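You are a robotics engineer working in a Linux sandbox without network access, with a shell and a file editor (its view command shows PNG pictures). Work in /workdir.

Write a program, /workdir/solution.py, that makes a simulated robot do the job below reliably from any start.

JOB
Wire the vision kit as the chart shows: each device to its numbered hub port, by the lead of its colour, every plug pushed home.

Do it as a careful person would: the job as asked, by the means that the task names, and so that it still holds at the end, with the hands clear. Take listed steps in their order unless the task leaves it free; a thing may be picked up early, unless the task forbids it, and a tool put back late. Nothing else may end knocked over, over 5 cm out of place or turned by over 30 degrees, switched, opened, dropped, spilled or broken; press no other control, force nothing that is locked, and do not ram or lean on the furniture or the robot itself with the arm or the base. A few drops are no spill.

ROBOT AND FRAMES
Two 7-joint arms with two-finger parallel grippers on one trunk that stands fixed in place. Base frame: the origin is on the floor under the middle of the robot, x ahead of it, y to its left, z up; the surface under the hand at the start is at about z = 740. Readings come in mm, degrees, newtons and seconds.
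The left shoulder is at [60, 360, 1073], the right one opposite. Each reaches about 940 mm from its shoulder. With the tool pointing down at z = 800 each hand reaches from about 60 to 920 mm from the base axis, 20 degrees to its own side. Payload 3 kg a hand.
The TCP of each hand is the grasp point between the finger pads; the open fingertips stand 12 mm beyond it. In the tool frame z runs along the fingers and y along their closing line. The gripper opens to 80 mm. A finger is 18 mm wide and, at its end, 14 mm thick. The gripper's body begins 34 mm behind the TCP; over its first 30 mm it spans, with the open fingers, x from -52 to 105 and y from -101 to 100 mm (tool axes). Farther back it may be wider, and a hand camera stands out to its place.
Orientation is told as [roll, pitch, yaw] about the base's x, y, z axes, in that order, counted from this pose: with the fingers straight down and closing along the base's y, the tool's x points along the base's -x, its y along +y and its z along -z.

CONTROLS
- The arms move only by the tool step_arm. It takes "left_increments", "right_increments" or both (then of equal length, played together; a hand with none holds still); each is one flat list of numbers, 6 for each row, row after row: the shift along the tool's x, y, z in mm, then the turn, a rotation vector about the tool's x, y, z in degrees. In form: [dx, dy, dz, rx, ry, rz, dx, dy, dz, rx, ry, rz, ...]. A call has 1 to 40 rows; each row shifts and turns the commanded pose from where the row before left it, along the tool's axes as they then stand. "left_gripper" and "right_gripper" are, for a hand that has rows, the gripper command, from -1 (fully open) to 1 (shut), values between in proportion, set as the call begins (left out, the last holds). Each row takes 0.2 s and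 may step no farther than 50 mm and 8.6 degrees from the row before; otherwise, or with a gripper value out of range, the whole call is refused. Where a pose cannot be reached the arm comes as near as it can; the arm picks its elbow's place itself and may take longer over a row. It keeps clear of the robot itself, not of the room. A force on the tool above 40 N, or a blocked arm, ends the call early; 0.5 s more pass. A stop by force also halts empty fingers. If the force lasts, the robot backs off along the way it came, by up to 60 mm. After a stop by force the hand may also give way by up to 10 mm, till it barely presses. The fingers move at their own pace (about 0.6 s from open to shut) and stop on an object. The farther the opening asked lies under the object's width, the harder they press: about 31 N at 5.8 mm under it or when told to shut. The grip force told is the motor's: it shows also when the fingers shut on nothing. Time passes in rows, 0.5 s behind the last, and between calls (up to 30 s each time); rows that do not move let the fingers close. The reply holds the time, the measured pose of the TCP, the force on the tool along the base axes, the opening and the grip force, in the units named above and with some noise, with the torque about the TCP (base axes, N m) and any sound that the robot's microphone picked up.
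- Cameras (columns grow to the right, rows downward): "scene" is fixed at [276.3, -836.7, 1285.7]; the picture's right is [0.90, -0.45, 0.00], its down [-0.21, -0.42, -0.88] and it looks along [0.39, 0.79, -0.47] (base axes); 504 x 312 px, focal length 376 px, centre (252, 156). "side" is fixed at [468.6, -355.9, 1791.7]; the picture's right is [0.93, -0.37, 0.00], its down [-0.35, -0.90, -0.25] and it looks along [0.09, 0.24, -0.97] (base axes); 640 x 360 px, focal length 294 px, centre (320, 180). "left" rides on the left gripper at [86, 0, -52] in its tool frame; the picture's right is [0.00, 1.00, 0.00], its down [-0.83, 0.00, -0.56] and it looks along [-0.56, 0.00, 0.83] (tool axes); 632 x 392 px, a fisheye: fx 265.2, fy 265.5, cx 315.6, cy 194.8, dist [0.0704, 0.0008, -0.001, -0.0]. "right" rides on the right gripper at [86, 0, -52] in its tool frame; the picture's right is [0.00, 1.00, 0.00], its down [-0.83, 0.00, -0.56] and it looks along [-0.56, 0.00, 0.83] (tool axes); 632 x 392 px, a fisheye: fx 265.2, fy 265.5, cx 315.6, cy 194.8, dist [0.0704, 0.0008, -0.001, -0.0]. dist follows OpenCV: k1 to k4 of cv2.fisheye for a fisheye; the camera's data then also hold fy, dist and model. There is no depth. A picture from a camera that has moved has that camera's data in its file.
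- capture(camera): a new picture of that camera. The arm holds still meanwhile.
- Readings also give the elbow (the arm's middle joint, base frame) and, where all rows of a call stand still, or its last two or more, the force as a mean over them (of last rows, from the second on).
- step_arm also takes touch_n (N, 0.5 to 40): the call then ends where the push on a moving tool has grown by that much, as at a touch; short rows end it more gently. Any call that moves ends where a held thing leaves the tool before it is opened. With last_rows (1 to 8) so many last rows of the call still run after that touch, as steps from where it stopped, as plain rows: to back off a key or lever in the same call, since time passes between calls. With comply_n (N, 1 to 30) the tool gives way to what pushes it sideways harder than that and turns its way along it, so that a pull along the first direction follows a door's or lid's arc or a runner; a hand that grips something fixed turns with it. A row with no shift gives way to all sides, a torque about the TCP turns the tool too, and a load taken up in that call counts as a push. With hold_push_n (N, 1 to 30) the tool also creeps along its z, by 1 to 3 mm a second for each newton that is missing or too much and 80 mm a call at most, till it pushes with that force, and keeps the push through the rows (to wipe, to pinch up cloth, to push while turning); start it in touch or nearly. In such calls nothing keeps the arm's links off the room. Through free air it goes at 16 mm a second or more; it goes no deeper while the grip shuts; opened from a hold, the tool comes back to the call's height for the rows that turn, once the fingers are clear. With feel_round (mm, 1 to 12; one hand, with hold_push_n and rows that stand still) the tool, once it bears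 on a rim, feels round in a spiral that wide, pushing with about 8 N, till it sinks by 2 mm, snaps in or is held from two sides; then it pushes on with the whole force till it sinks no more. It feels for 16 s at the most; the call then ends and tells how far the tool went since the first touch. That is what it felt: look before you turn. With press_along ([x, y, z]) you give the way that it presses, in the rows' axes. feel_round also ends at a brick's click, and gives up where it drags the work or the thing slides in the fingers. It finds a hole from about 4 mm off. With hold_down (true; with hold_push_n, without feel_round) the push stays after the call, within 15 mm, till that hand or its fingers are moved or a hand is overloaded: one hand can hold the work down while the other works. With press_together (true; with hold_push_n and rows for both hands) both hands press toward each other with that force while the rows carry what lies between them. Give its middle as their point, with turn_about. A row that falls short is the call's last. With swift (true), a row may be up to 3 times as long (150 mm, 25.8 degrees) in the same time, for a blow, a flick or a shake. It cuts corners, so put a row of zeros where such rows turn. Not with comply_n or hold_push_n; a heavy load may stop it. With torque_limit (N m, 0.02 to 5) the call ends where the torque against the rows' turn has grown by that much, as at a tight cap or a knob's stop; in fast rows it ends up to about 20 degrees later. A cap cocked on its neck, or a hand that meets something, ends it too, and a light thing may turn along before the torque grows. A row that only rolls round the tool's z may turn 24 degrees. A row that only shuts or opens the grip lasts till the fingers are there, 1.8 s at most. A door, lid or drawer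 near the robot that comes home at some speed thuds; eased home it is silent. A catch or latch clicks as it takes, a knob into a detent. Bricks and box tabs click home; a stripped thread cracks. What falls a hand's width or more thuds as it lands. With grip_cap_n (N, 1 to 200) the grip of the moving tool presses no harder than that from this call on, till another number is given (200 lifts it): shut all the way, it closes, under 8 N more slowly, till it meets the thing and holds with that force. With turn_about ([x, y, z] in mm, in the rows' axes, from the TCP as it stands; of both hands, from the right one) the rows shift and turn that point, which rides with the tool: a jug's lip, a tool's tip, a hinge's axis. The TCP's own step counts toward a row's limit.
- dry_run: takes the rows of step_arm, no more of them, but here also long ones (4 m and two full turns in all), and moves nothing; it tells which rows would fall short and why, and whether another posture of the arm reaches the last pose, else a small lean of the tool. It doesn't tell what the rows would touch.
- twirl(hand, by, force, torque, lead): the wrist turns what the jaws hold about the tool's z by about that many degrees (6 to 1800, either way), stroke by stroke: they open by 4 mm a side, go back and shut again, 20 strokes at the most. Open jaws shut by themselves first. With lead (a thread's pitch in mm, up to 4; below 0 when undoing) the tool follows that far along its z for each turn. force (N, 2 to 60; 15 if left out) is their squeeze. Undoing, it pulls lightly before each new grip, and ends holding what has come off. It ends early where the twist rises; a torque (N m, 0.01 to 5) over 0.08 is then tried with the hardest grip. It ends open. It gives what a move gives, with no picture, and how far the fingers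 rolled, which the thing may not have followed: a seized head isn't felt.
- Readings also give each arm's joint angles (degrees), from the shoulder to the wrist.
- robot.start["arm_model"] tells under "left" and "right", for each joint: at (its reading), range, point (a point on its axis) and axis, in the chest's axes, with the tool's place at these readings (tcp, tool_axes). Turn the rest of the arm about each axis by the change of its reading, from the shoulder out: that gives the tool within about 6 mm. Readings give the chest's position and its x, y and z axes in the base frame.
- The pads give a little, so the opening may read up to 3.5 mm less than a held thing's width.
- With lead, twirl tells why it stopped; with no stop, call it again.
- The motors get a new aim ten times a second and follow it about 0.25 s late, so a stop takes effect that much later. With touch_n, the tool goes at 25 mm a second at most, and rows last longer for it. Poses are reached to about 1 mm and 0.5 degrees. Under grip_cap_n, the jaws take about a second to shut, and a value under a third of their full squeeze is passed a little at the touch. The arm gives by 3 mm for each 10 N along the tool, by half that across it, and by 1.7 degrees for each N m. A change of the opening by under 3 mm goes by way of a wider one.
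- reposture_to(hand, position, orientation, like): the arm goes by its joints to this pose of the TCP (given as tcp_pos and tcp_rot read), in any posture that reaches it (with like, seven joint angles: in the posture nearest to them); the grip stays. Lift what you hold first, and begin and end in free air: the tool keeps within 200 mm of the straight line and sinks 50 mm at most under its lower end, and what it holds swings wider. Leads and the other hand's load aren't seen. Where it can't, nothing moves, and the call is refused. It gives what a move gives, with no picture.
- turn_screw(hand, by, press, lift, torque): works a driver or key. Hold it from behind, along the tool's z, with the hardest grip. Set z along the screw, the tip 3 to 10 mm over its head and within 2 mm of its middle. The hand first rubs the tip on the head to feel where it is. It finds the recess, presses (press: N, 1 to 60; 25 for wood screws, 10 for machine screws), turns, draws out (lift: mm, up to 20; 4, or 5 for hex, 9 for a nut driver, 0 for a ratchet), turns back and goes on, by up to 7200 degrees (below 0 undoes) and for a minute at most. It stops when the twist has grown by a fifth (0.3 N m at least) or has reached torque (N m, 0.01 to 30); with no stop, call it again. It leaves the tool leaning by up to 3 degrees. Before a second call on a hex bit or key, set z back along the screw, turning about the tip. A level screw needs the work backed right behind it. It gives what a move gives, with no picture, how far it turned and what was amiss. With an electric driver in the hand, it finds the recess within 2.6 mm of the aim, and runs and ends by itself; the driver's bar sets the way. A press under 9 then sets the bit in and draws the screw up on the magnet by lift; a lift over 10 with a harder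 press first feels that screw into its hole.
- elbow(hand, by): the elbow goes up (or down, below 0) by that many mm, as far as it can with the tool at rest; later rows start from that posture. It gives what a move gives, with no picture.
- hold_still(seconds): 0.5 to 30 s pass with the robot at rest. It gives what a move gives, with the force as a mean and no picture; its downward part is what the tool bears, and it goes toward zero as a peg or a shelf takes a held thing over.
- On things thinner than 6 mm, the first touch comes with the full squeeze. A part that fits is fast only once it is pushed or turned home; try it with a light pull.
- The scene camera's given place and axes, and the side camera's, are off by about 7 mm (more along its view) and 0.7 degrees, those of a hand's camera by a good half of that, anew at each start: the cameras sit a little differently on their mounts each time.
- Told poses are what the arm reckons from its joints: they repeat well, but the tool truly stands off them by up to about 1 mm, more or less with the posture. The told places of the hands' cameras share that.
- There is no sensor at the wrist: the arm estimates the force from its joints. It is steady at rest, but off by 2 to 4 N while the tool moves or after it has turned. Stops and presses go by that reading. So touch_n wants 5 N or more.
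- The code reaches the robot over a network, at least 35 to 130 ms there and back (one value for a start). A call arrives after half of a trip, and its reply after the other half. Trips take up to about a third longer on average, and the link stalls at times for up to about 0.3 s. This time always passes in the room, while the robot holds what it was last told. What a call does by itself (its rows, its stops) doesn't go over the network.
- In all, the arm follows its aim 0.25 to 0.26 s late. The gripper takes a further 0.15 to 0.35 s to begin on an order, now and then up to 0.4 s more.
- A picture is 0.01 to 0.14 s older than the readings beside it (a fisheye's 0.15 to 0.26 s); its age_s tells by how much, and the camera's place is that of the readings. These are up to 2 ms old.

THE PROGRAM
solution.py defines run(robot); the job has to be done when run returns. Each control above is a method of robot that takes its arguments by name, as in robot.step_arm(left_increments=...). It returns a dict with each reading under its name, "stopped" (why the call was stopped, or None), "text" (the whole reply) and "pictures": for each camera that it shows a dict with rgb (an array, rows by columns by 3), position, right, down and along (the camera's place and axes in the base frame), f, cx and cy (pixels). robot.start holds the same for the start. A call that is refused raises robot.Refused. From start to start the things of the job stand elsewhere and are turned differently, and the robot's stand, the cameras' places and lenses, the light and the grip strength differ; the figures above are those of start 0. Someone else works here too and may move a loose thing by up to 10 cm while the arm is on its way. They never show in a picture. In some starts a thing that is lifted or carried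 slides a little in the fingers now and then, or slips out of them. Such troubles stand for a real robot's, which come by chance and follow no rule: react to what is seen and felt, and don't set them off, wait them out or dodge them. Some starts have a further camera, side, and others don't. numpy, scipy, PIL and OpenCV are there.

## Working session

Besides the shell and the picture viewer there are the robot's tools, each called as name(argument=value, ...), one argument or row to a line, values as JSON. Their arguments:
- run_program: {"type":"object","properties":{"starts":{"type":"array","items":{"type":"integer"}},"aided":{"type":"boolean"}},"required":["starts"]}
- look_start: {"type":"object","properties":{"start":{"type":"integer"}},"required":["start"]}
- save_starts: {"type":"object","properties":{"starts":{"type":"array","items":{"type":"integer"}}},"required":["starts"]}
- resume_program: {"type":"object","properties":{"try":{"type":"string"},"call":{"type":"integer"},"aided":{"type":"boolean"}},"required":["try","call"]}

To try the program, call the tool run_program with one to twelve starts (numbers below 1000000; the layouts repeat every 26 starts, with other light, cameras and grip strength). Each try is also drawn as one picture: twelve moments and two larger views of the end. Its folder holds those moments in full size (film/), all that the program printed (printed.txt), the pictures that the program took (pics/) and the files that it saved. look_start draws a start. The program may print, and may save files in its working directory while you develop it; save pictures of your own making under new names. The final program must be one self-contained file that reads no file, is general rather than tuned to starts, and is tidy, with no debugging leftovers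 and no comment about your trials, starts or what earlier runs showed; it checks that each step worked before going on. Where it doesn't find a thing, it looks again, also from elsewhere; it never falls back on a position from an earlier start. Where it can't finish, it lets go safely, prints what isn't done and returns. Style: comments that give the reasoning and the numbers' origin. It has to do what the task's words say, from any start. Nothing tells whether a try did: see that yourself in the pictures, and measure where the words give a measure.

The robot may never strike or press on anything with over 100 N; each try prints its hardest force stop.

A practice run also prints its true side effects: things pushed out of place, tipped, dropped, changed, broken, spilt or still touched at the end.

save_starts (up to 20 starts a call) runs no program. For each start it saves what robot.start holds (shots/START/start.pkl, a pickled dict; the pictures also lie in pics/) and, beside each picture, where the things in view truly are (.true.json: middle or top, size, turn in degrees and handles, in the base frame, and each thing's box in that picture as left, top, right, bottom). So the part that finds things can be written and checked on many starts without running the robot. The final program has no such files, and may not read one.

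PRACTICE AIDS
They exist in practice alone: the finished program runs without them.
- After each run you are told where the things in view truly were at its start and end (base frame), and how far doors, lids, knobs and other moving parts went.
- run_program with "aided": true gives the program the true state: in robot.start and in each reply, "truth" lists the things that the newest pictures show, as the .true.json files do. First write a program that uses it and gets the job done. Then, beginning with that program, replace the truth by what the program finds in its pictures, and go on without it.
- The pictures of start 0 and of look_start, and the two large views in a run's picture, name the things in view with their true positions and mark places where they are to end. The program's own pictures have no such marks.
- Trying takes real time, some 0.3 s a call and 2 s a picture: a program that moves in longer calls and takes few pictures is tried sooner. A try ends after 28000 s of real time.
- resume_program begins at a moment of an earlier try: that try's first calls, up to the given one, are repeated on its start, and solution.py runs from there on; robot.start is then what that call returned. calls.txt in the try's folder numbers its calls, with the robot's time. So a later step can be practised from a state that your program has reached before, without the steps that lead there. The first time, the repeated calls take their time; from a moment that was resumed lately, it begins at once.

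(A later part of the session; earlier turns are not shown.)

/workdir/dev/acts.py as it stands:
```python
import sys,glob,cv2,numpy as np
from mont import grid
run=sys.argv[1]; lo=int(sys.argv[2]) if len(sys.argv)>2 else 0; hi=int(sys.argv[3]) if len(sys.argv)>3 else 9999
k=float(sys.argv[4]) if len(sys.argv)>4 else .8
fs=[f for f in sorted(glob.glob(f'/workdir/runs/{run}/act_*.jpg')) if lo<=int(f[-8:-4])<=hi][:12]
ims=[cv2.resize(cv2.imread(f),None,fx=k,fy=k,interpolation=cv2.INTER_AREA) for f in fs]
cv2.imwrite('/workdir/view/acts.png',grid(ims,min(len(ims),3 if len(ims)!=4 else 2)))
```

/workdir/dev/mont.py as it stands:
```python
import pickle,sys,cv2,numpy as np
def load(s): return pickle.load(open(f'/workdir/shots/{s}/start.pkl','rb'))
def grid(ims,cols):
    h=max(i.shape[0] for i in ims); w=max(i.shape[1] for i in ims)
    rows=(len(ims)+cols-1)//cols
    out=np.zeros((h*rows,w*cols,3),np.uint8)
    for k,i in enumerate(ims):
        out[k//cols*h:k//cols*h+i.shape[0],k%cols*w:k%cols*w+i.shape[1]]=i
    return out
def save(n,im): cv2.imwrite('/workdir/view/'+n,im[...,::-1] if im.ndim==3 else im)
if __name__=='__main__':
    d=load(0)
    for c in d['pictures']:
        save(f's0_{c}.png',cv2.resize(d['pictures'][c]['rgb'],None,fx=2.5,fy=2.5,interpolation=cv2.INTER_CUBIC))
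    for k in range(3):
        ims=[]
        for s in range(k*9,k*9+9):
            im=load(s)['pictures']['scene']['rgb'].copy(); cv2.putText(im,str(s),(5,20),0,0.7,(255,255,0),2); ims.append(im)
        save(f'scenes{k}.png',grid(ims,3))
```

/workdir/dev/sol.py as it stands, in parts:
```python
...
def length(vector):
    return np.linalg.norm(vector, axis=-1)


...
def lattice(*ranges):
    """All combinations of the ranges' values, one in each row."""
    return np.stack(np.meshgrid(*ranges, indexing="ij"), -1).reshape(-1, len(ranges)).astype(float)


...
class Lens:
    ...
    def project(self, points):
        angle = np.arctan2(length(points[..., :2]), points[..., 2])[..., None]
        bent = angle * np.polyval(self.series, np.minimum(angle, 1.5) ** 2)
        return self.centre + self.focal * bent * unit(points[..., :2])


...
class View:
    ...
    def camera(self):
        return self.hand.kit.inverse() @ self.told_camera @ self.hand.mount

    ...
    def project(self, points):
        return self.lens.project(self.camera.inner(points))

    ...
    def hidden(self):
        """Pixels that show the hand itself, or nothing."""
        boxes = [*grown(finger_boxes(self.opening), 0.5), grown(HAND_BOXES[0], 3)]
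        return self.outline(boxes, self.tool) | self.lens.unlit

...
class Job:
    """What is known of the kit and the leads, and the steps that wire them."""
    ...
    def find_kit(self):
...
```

View /workdir/view/a.png

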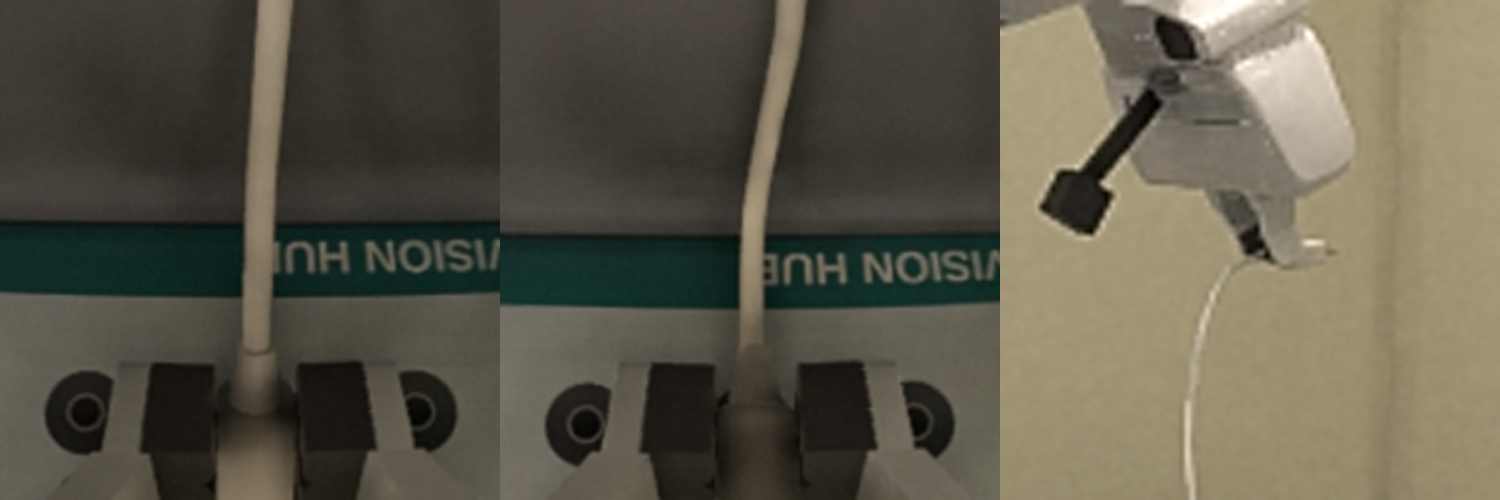

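View /workdir/view/acts.png

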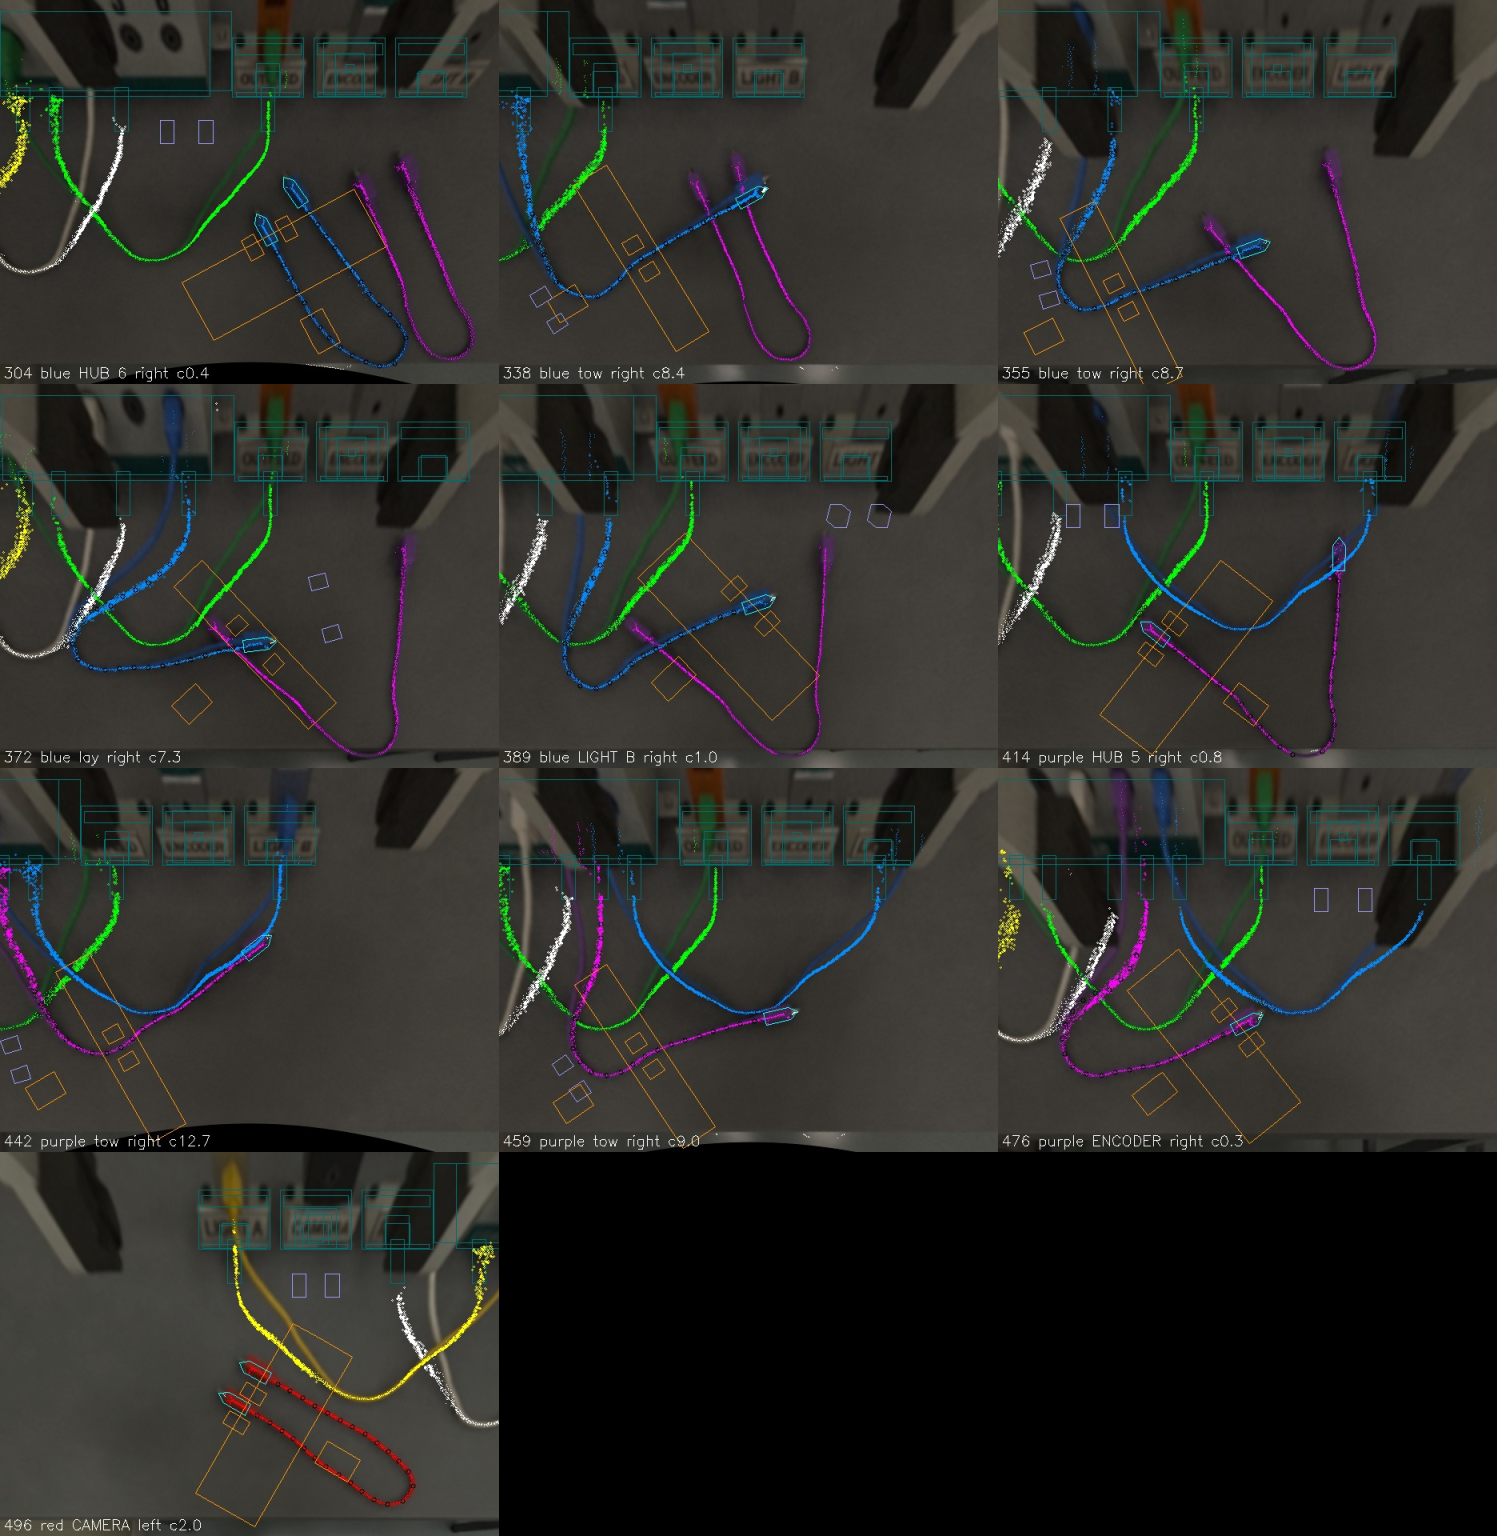

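```bash
cd /workdir/runs && grep -hE "ACT|push" 013_start3/log.txt 013_start5/log.txt | grep -vE " tow | lay " | sed -E 's/\[[0-9]+ [0-9]+s\]//; s/-> .* z/z/' | cut -c1-150; cd 013_start11; python3 -c "
import cv2,numpy as np,glob,json
a=[]
for f,(x,y) in (('141',(265,143)),('143',(266,85))):
    s=cv2.imread(f'pics/{f}_scene.png')[y-30:y+30,x-30:x+30]
    a.append(cv2.resize(s,(400,400),interpolation=cv2.INTER_CUBIC))
fs=sorted(glob.glob('pics/0[89]*_right.png'))
print(fs)
a.append(cv2.resize(cv2.imread(fs[0])[130:330,216:416],None,fx=2,fy=2,interpolation=cv2.INTER_CUBIC))
a.append(cv2.resize(cv2.imread('pics/152_right.png')[130:330,216:416],None,fx=2,fy=2,interpolation=cv2.INTER_CUBIC))
cv2.imwrite('/workdir/view/a.png',np.hstack(a))
"; cd /workdir/dev; python3 acts.py 013_start3 0 340 0.66
```

```text
 ACT 56 green OUTFEED left c1.6 [-36.7 191.4  16.2] yaw 2 tilt 28 open 31.04 z 170.0
     push [-1.7  0.1 -0.5] 12.1 [-2.6  0.3  1.3] [[6.2, 0.0, 0.6]]
 ACT 107 green HUB 2 right c3.2 [-201.3   40.9   18.5] yaw 110 tilt 28 open 25.04 z 80.0
     push [-0.1  0.8 -0.9] 12.1 [-3.1  0.1 -2.7] [[5.9, -0.2, 0.4]]
 ACT 127 white HUB 4 left c0.8 [-89.3 -62.3  16.1] yaw 32 tilt 25 open 26.0 z 170.0
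     push [-0.3 -0.2  0. ] 12.1 [-1.2 -0.7  1.1] [[6.1, -0.4, 0.5]]
 ACT 179 white INFEED left c0.8 [-194.4  144.9   16.1] yaw 72 tilt 25 open 26.0 z 80.0
     push [-0.9  0.   0.4] 12.1 [-0.1  2.7  1.2] [[6.2, 0.2, 0.7]]
 ACT 231 yellow HUB 1 left c1.9 [-121.7   55.7   16.6] yaw 23 tilt 25 open 20.0 z 170.0
     push [-1.4  0.   0.5] 12.1 [-0.1 -1.6  4.6] [[7.0, 0.1, 0.4]]
 ACT 265 yellow LIGHT A left c0.4 [-126.1  316.    16.1] yaw 57 tilt 25 open 31.04 z 80.0
     push [ 1.  -0.2  1.2] 12.1 [-2.1  0.7  2.3] [[7.0, 0.6, 0.9]]
 ACT 301 blue HUB 6 right c1.1 [-179.9 -152.7   16.1] yaw 51 tilt 25 open 31.04 z 170.0
     push [-1.1  0.5  1.1] 12.1 [-3.6  0.3 -1.9] [[6.7, 0.5, 0.4]]
 ACT 335 blue LIGHT B right c1.5 [-155.7 -159.4   16.1] yaw -56 tilt 25 open 31.04 z 80.0
     push [ 2.1 -0.6 -0.1] 12.5 [-0.5  0.6  1.2] [[6.6, -0.1, 0.5]]
 ACT 354 purple HUB 5 right c2.7 [ -60.3 -257.7   16.1] yaw 7 tilt 25 open 40.16 z 170.0
     push [0.4 1.1 0. ] 12.1 [-2.7  0.1 -1.5] [[6.1, 0.2, 0.8]]
 ACT 422 blue LIGHT B right c0.0 [ -52.6 -307.6   16.1] yaw -16 tilt 25 open 26.0 z 80.0
     push [ 1.  -0.4  0.4] 12.1 [-1.1  1.   0.6] [[6.2, -0.3, 0.4]]
 ACT 56 green HUB 2 right c1.3 [-94.4 214.   16.2] yaw 51 tilt 28 open 31.04 z 170.0
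     push [-0.2  0.   2.2] 12.0 [-1.4  1.  -0.5] [[8.5, -0.1, 2.8]]
 ACT 106 green OUTFEED right c2.0 [-145.9 -192.2   16.6] yaw -50 tilt 25 open 36.08 z 80.0
     push [ 0.7 -0.6 -4. ] 12.2 [-0.7 -0.9  0.1] [[9.0, -1.2, -3.3]]
 ACT 124 white HUB 4 left c2.7 [-42.9 -42.9  16.1] yaw 16 tilt 25 open 36.08 z 170.0
     push [-0.6 -0.2  0.4] 12.0 [-2.2 -0.8  2.1] [[6.9, -0.2, 0.6]]
 ACT 178 white INFEED right c2.7 [-147.    99.1   19.6] yaw 85 tilt 28 open 36.08 z 80.0
     push [ 0.9 -0.  -0.1] 12.0 [-8.  -3.8 -0.8] [[7.0, 0.7, 1.2]]
 ACT 215 yellow HUB 1 left c0.7 [-111.4   72.    16.1] yaw 7 tilt 25 open 26.0 z 170.0
     push [-0.1 -0.2  0.5] 12.0 [ 0.5  0.3 -2.9] [[6.9, -0.2, 0.7]]
 ACT 266 yellow LIGHT A left c0.4 [-88.2 348.2  16.1] yaw 54 tilt 25 open 31.04 z 80.0
     push [-1.2  0.3  1.4] 12.0 [-2.8 -0.8 -0.9] [[6.3, 0.5, 0.5]]
 ACT 304 blue HUB 6 right c0.4 [-148.9 -171.8   16.1] yaw 29 tilt 25 open 26.0 z 170.0
     push [ 0.2 -0.3 -0.1] 12.0 [-2.  -1.8 -0.7] [[6.5, 0.1, 0.5]]
 ACT 389 blue LIGHT B right c1.0 [-131.8 -229.8   16.1] yaw -47 tilt 25 open 36.08 z 80.0
     push [-1.6 -1.1  0.4] 12.0 [-0.7 -0.2 -1.8] [[6.4, -0.2, 0.6]]
 ACT 414 purple HUB 5 right c0.8 [-166.  -124.8   16.1] yaw 52 tilt 25 open 26.0 z 170.0
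     push [-0.3 -0.6 -0.6] 12.0 [-0.3  1.2  1.4] [[6.9, 0.0, 1.1]]
 ACT 476 purple ENCODER right c0.3 [-170.6 -144.2   16.1] yaw -51 tilt 25 open 31.04 z 80.0
     push [-2.2 -0.   0.9] 12.0 [-0.8  0.2  0.6] [[6.7, 0.3, 1.0]]
 ACT 496 red CAMERA left c2.0 [-167.3  327.8   16.2] yaw 60 tilt 28 open 20.0 z 170.0
     push [-0.6 -0.6  0.4] 12.0 [-1.9 -0.5 -3.3] [[6.5, 0.2, 0.6]]
['pics/090_right.png']
```

View /workdir/view/a.png

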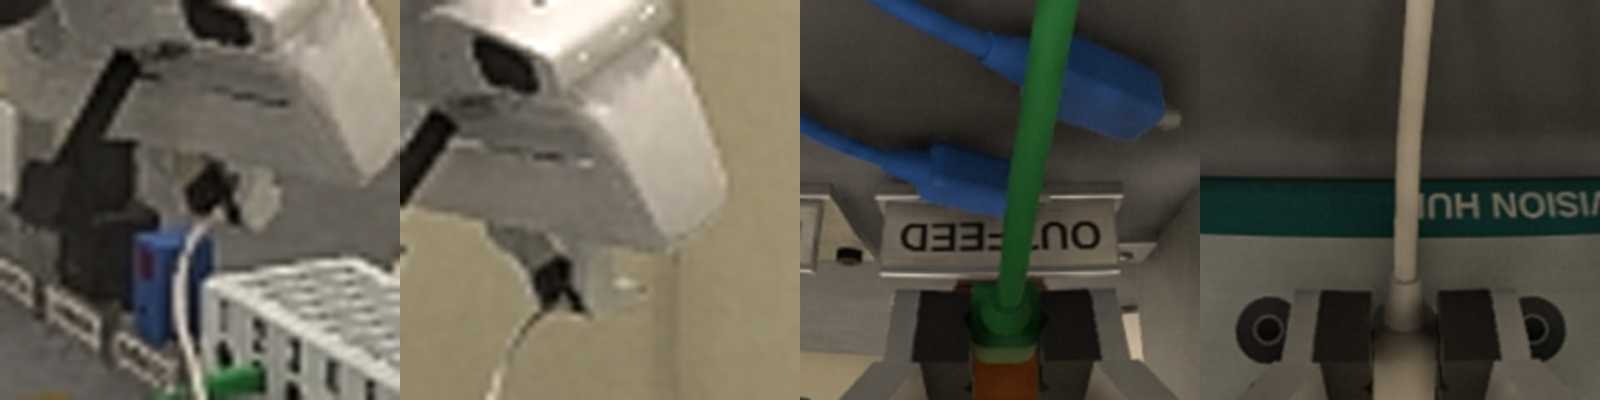

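View /workdir/view/acts.png

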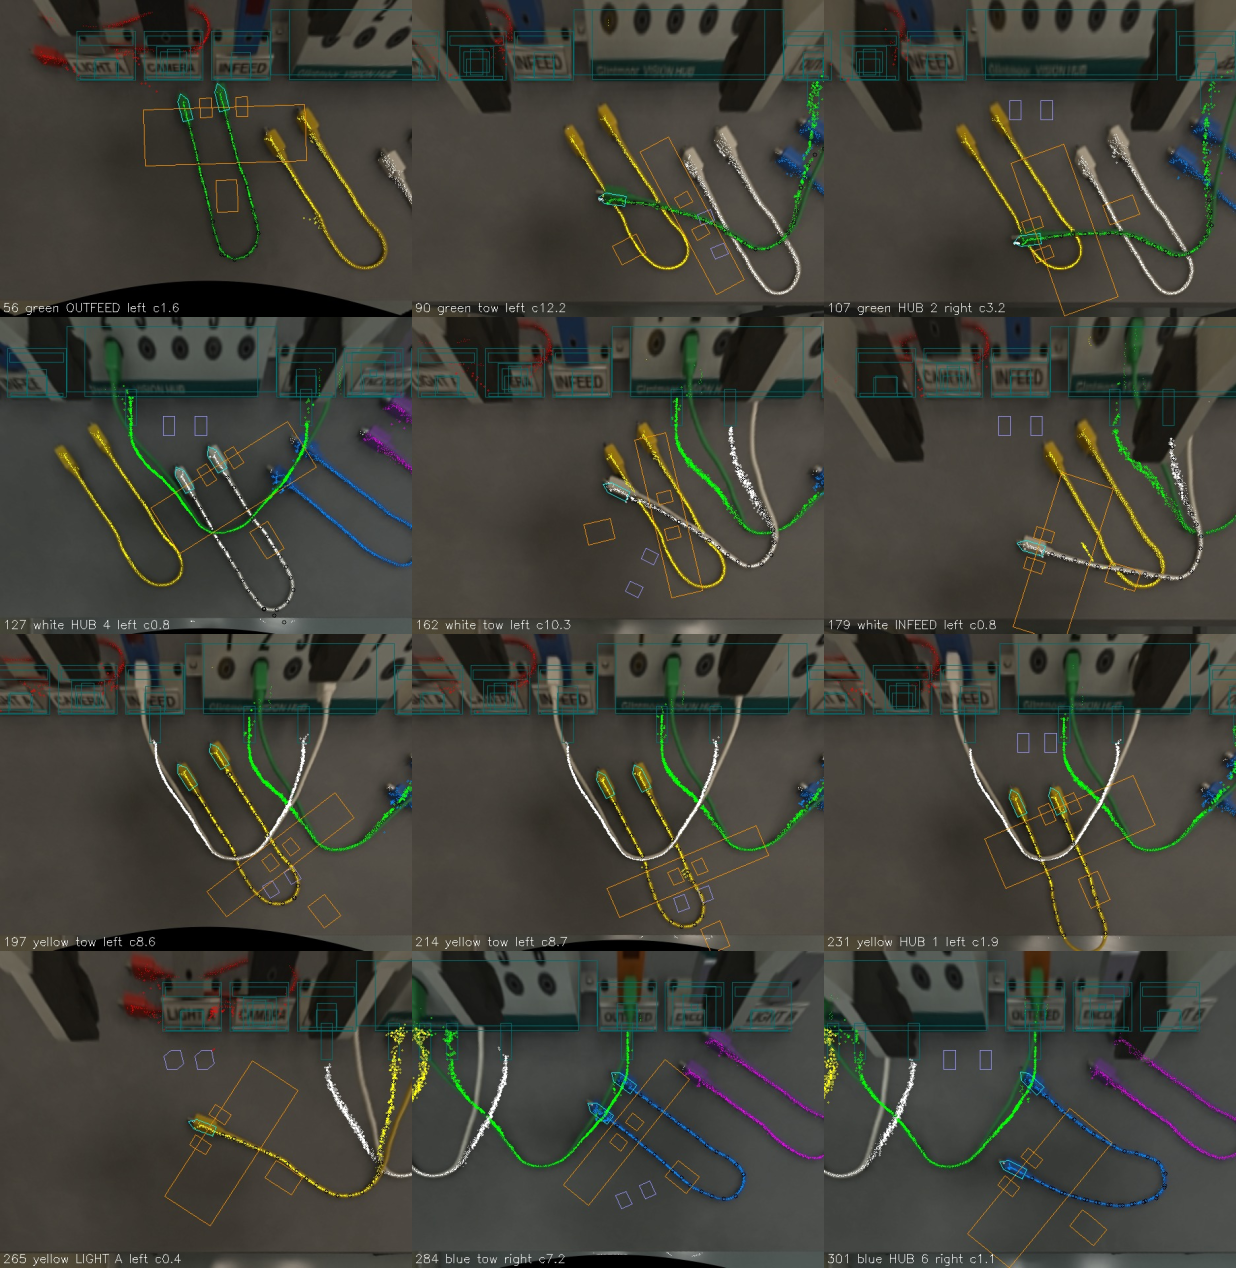

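```bash
cd /workdir/dev; python3 acts.py 013_start3 330 600 0.66; cat t_order.py | head -30; cat data.py | head -30
```

```text
import json,glob,numpy as np, sol as S
W={'yellow':('LIGHT A','HUB 1'),'red':('CAMERA','HUB 3'),'white':('INFEED','HUB 4'),'green':('OUTFEED','HUB 2'),'purple':('ENCODER','HUB 5'),'blue':('LIGHT B','HUB 6')}
for s in range(26):
    T=[t for f in glob.glob(f'/workdir/shots/{s}/pics/*.true.json') for t in (lambda d:d if isinstance(d,list) else d['things'])(json.load(open(f)))]
    import pickle,types; j=S.Job(types.SimpleNamespace(start=pickle.load(open(f'/workdir/shots/{s}/start.pkl','rb')))); j.find_kit(); hub=(j.hands[0].kit.at/50).round()*50
    j=S.Job.__new__(S.Job); j.wiring=W; j.seated={}; j.shifts=S.Counter(); j.loose={}
    for c in W:
        P={tuple(t['centre']) for t in T if t['name']==c+' plug'}
        if not P:
            l=[t for t in T if t['name']==c+' lead'][0]['centre']; P=[(l[0]+85,l[1]+d,746) for d in(-22,22)]
        j.loose[c]=[np.array(p)-[789,hub[1],740] for p in P]
    print(s,'|',hub[1],'|',''.join(c[0] for c in j.order()),{c[0]:[tuple(p[:2].astype(int).tolist()) for p in v] for c,v in j.loose.items()})
import sol as S, pickle, os
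from replay import *
STARTS=(0,3,4,6,10,11,12,16,17,20,21,22)
def get(s):
    r,hands,V=all_views(f'010_start{s}',S)
    y={0:-100,3:50,11:-100,12:-150,16:50,22:50}.get(s,-50); out={}
    for n,h in hands.items():
        vs=[v for v in V.values() if v.hand.name==n]; out[n]=vs
        f=f'/tmp/cal{s}{n}.pkl'
        if not os.path.exists(f):
            h.kit=S.Pose([787,y+3,740]); assert S.calibrate(h,vs[:4]); pickle.dump((h.kit.at,h.kit.axes,h.mount.at,h.mount.axes),open(f,'wb'))
        a=pickle.load(open(f,'rb')); h.kit=S.Pose(*a[:2]); h.mount=S.Pose(*a[2:]); vs[0].hsv
    return r,hands,out
```

View /workdir/view/acts.png

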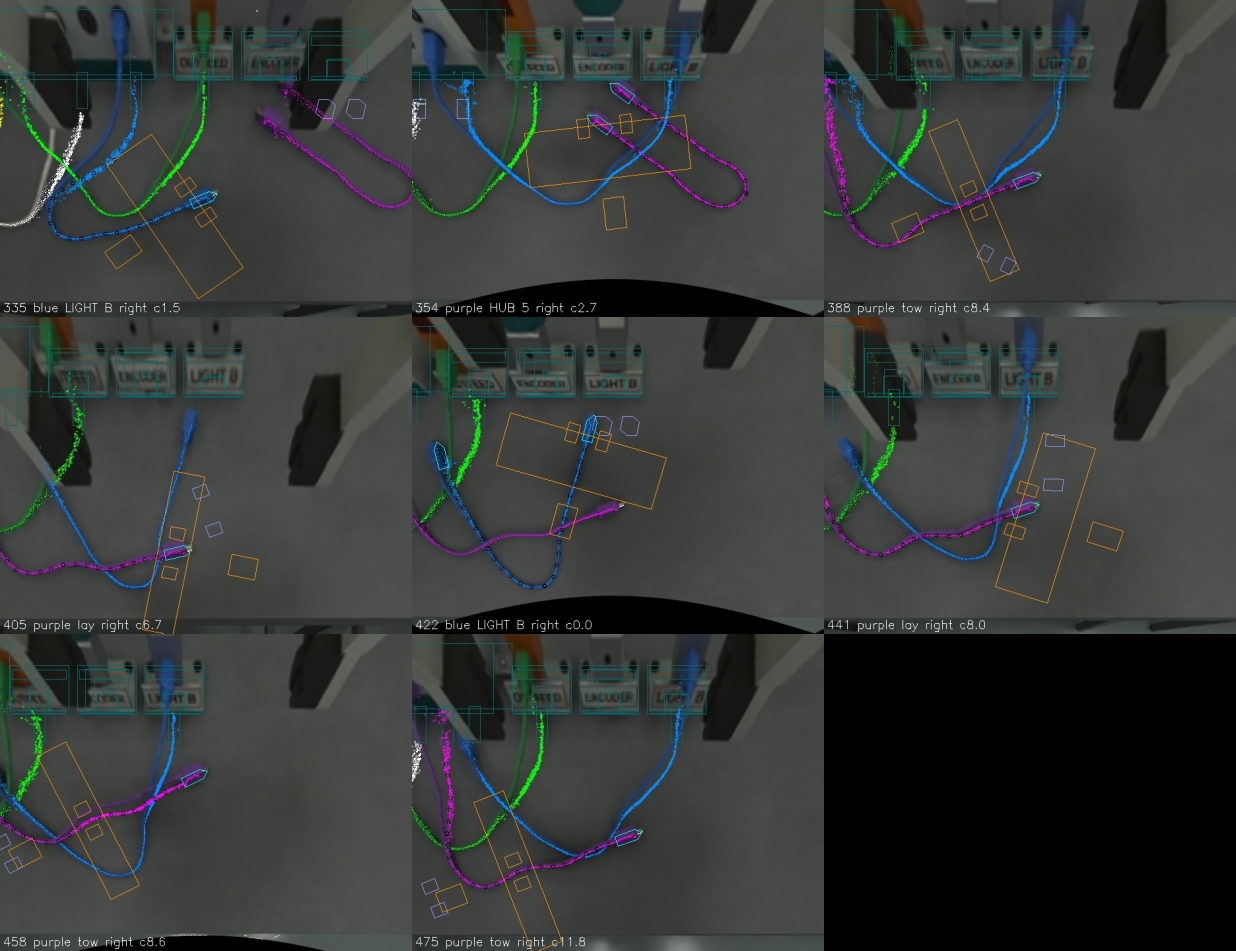

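```bash
cd /workdir/dev; cat > t_top.py <<'E'
import json,glob,numpy as np, sol as S, pickle, types, cv2
from mont import grid
ims=[]
for s in range(26):
    j=S.Job(types.SimpleNamespace(start=pickle.load(open(f'/workdir/shots/{s}/start.pkl','rb')))); j.find_kit()
    k=.40; W,H=int(1300*k),int(440*k)
    pts=S.lattice(130-np.arange(H)/k,650-np.arange(W)/k,[2])
    out=np.zeros((H,W,3),np.uint8); best=np.full((H,W),1e9)
    for v in j.first_views:
        px=np.float32(v.project(pts)).reshape(H,W,2)
        im=cv2.remap(v.rgb,px,None,1); hid=cv2.remap(v.hidden.astype(np.uint8),px,None,0,borderValue=1)>0
        d=S.length(pts-v.camera.at).reshape(H,W)+1e5*hid
        im=np.clip(im*(100/np.median(im[~hid])),0,255).astype(np.uint8)
        out[d<best]=im[d<best]; best=np.minimum(best,d)
    cv2.putText(out,f'{s} hub{j.hands[0].kit.at[1]:.0f}',(3,14),0,.5,(255,255,255))
    ims.append(out[...,::-1])
cv2.imwrite('/workdir/view/a.png',grid(ims,3))
E
python3 t_top.py >/dev/null
```

```text
(no output)
```

View /workdir/view/a.png

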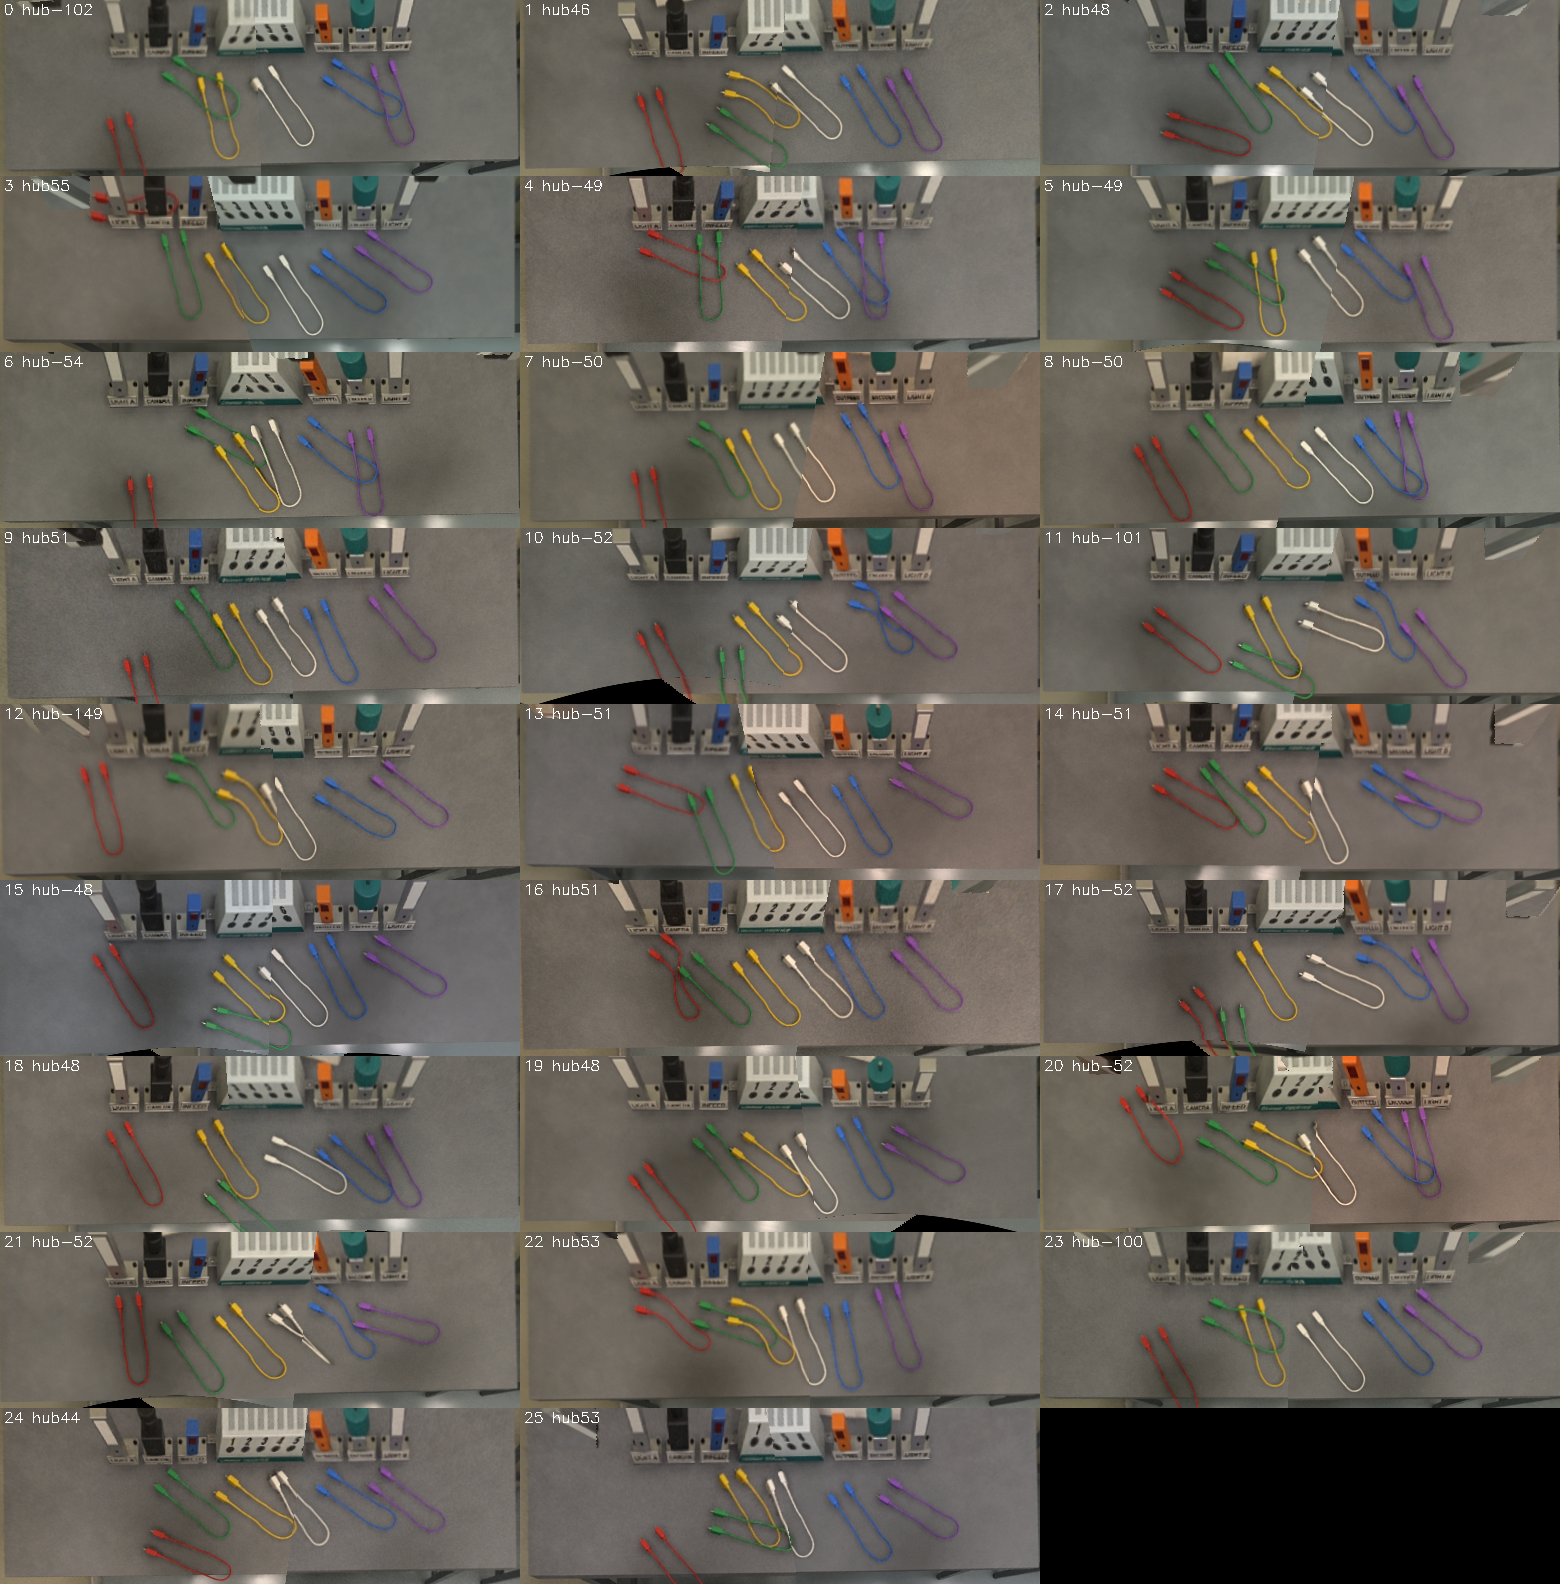

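```bash
cd /workdir/runs; ls 013_start3/hoist*; grep -hE "aim|ACT" 013_start3/log.txt 013_start5/log.txt | grep -B2 "z 170" | cut -c1-70 | grep -v '^--'; python3 -c "
import cv2,numpy as np,glob
f3=sorted(glob.glob('013_start3/hoist*'));f5=sorted(glob.glob('013_start5/hoist*'))
a=[cv2.imread(f) for f in (f3[3],f5[3],f3[4],f5[4])]
cv2.imwrite('/workdir/view/a.png',np.vstack(a))
"
```

```text
013_start3/hoist_0071.jpg
013_start3/hoist_0143.jpg
013_start3/hoist_0246.jpg
013_start3/hoist_0316.jpg
013_start3/hoist_0369.jpg
[56 78s]       aim OUTFEED [-91. 193. 440.] 1.38
[56 78s]       aim HUB 2 [-199. -273.  440.] 2.75
[56 78s] ACT 56 green OUTFEED left c1.6 [-36.7 191.4  16.2] yaw 2 tilt
[107 148s] ACT 107 green HUB 2 right c3.2 [-201.3   40.9   18.5] yaw 1
[127 187s]       aim HUB 4 [-71. 349. 440.] 0.32
[127 187s] ACT 127 white HUB 4 left c0.8 [-89.3 -62.3  16.1] yaw 32 ti
[231 367s]       aim HUB 1 [-71. 451. 440.] 0.32
[231 367s]       aim LIGHT A [-71. -26. 440.] 1.35
[231 367s] ACT 231 yellow HUB 1 left c1.9 [-121.7   55.7   16.6] yaw 2
[301 475s]       aim LIGHT B [-71.  26. 440.] 1.13
[301 475s]       aim HUB 6 [-165. -426.  440.] 0.79
[301 475s] ACT 301 blue HUB 6 right c1.1 [-179.9 -152.7   16.1] yaw 51
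[354 552s]       aim ENCODER [-182.   78.  440.] 1.03
[354 552s]       aim HUB 5 [ -71. -417.  440.] 0.32
[354 552s] ACT 354 purple HUB 5 right c2.7 [ -60.3 -257.7   16.1] yaw 
[56 83s]       aim OUTFEED [-91. 193. 440.] 1.89
[56 83s]       aim HUB 2 [-110. -308.  440.] 0.67
[56 83s] ACT 56 green HUB 2 right c1.3 [-94.4 214.   16.2] yaw 51 tilt
[124 191s]       aim HUB 4 [-52. 352. 440.] 0.93
[124 191s]       aim INFEED [-182. -163.  440.] 0.93
[124 191s] ACT 124 white HUB 4 left c2.7 [-42.9 -42.9  16.1] yaw 16 ti
[198 318s] ACT 198 yellow tow left c7.6 [-121.9   65.5   13.4] yaw 11 
[215 353s]       aim HUB 1 [-71. 451. 440.] 0.32
[215 353s] ACT 215 yellow HUB 1 left c0.7 [-111.4   72.    16.1] yaw 7
[304 485s]       aim LIGHT B [-71.  26. 440.] 0.61
[304 485s]       aim HUB 6 [ -71. -451.  440.] 0.32
[304 485s] ACT 304 blue HUB 6 right c0.4 [-148.9 -171.8   16.1] yaw 29
[414 649s]       aim ENCODER [-182.   78.  440.] 0.93
[414 649s]       aim HUB 5 [ -71. -417.  440.] 0.32
[414 649s] ACT 414 purple HUB 5 right c0.8 [-166.  -124.8   16.1] yaw 
[496 776s]       aim HUB 3 [-128.  371.  440.] 0.57
[496 776s]       aim CAMERA [-182.  -78.  440.] 1.11
[496 776s] ACT 496 red CAMERA left c2.0 [-167.3  327.8   16.2] yaw 60 
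```

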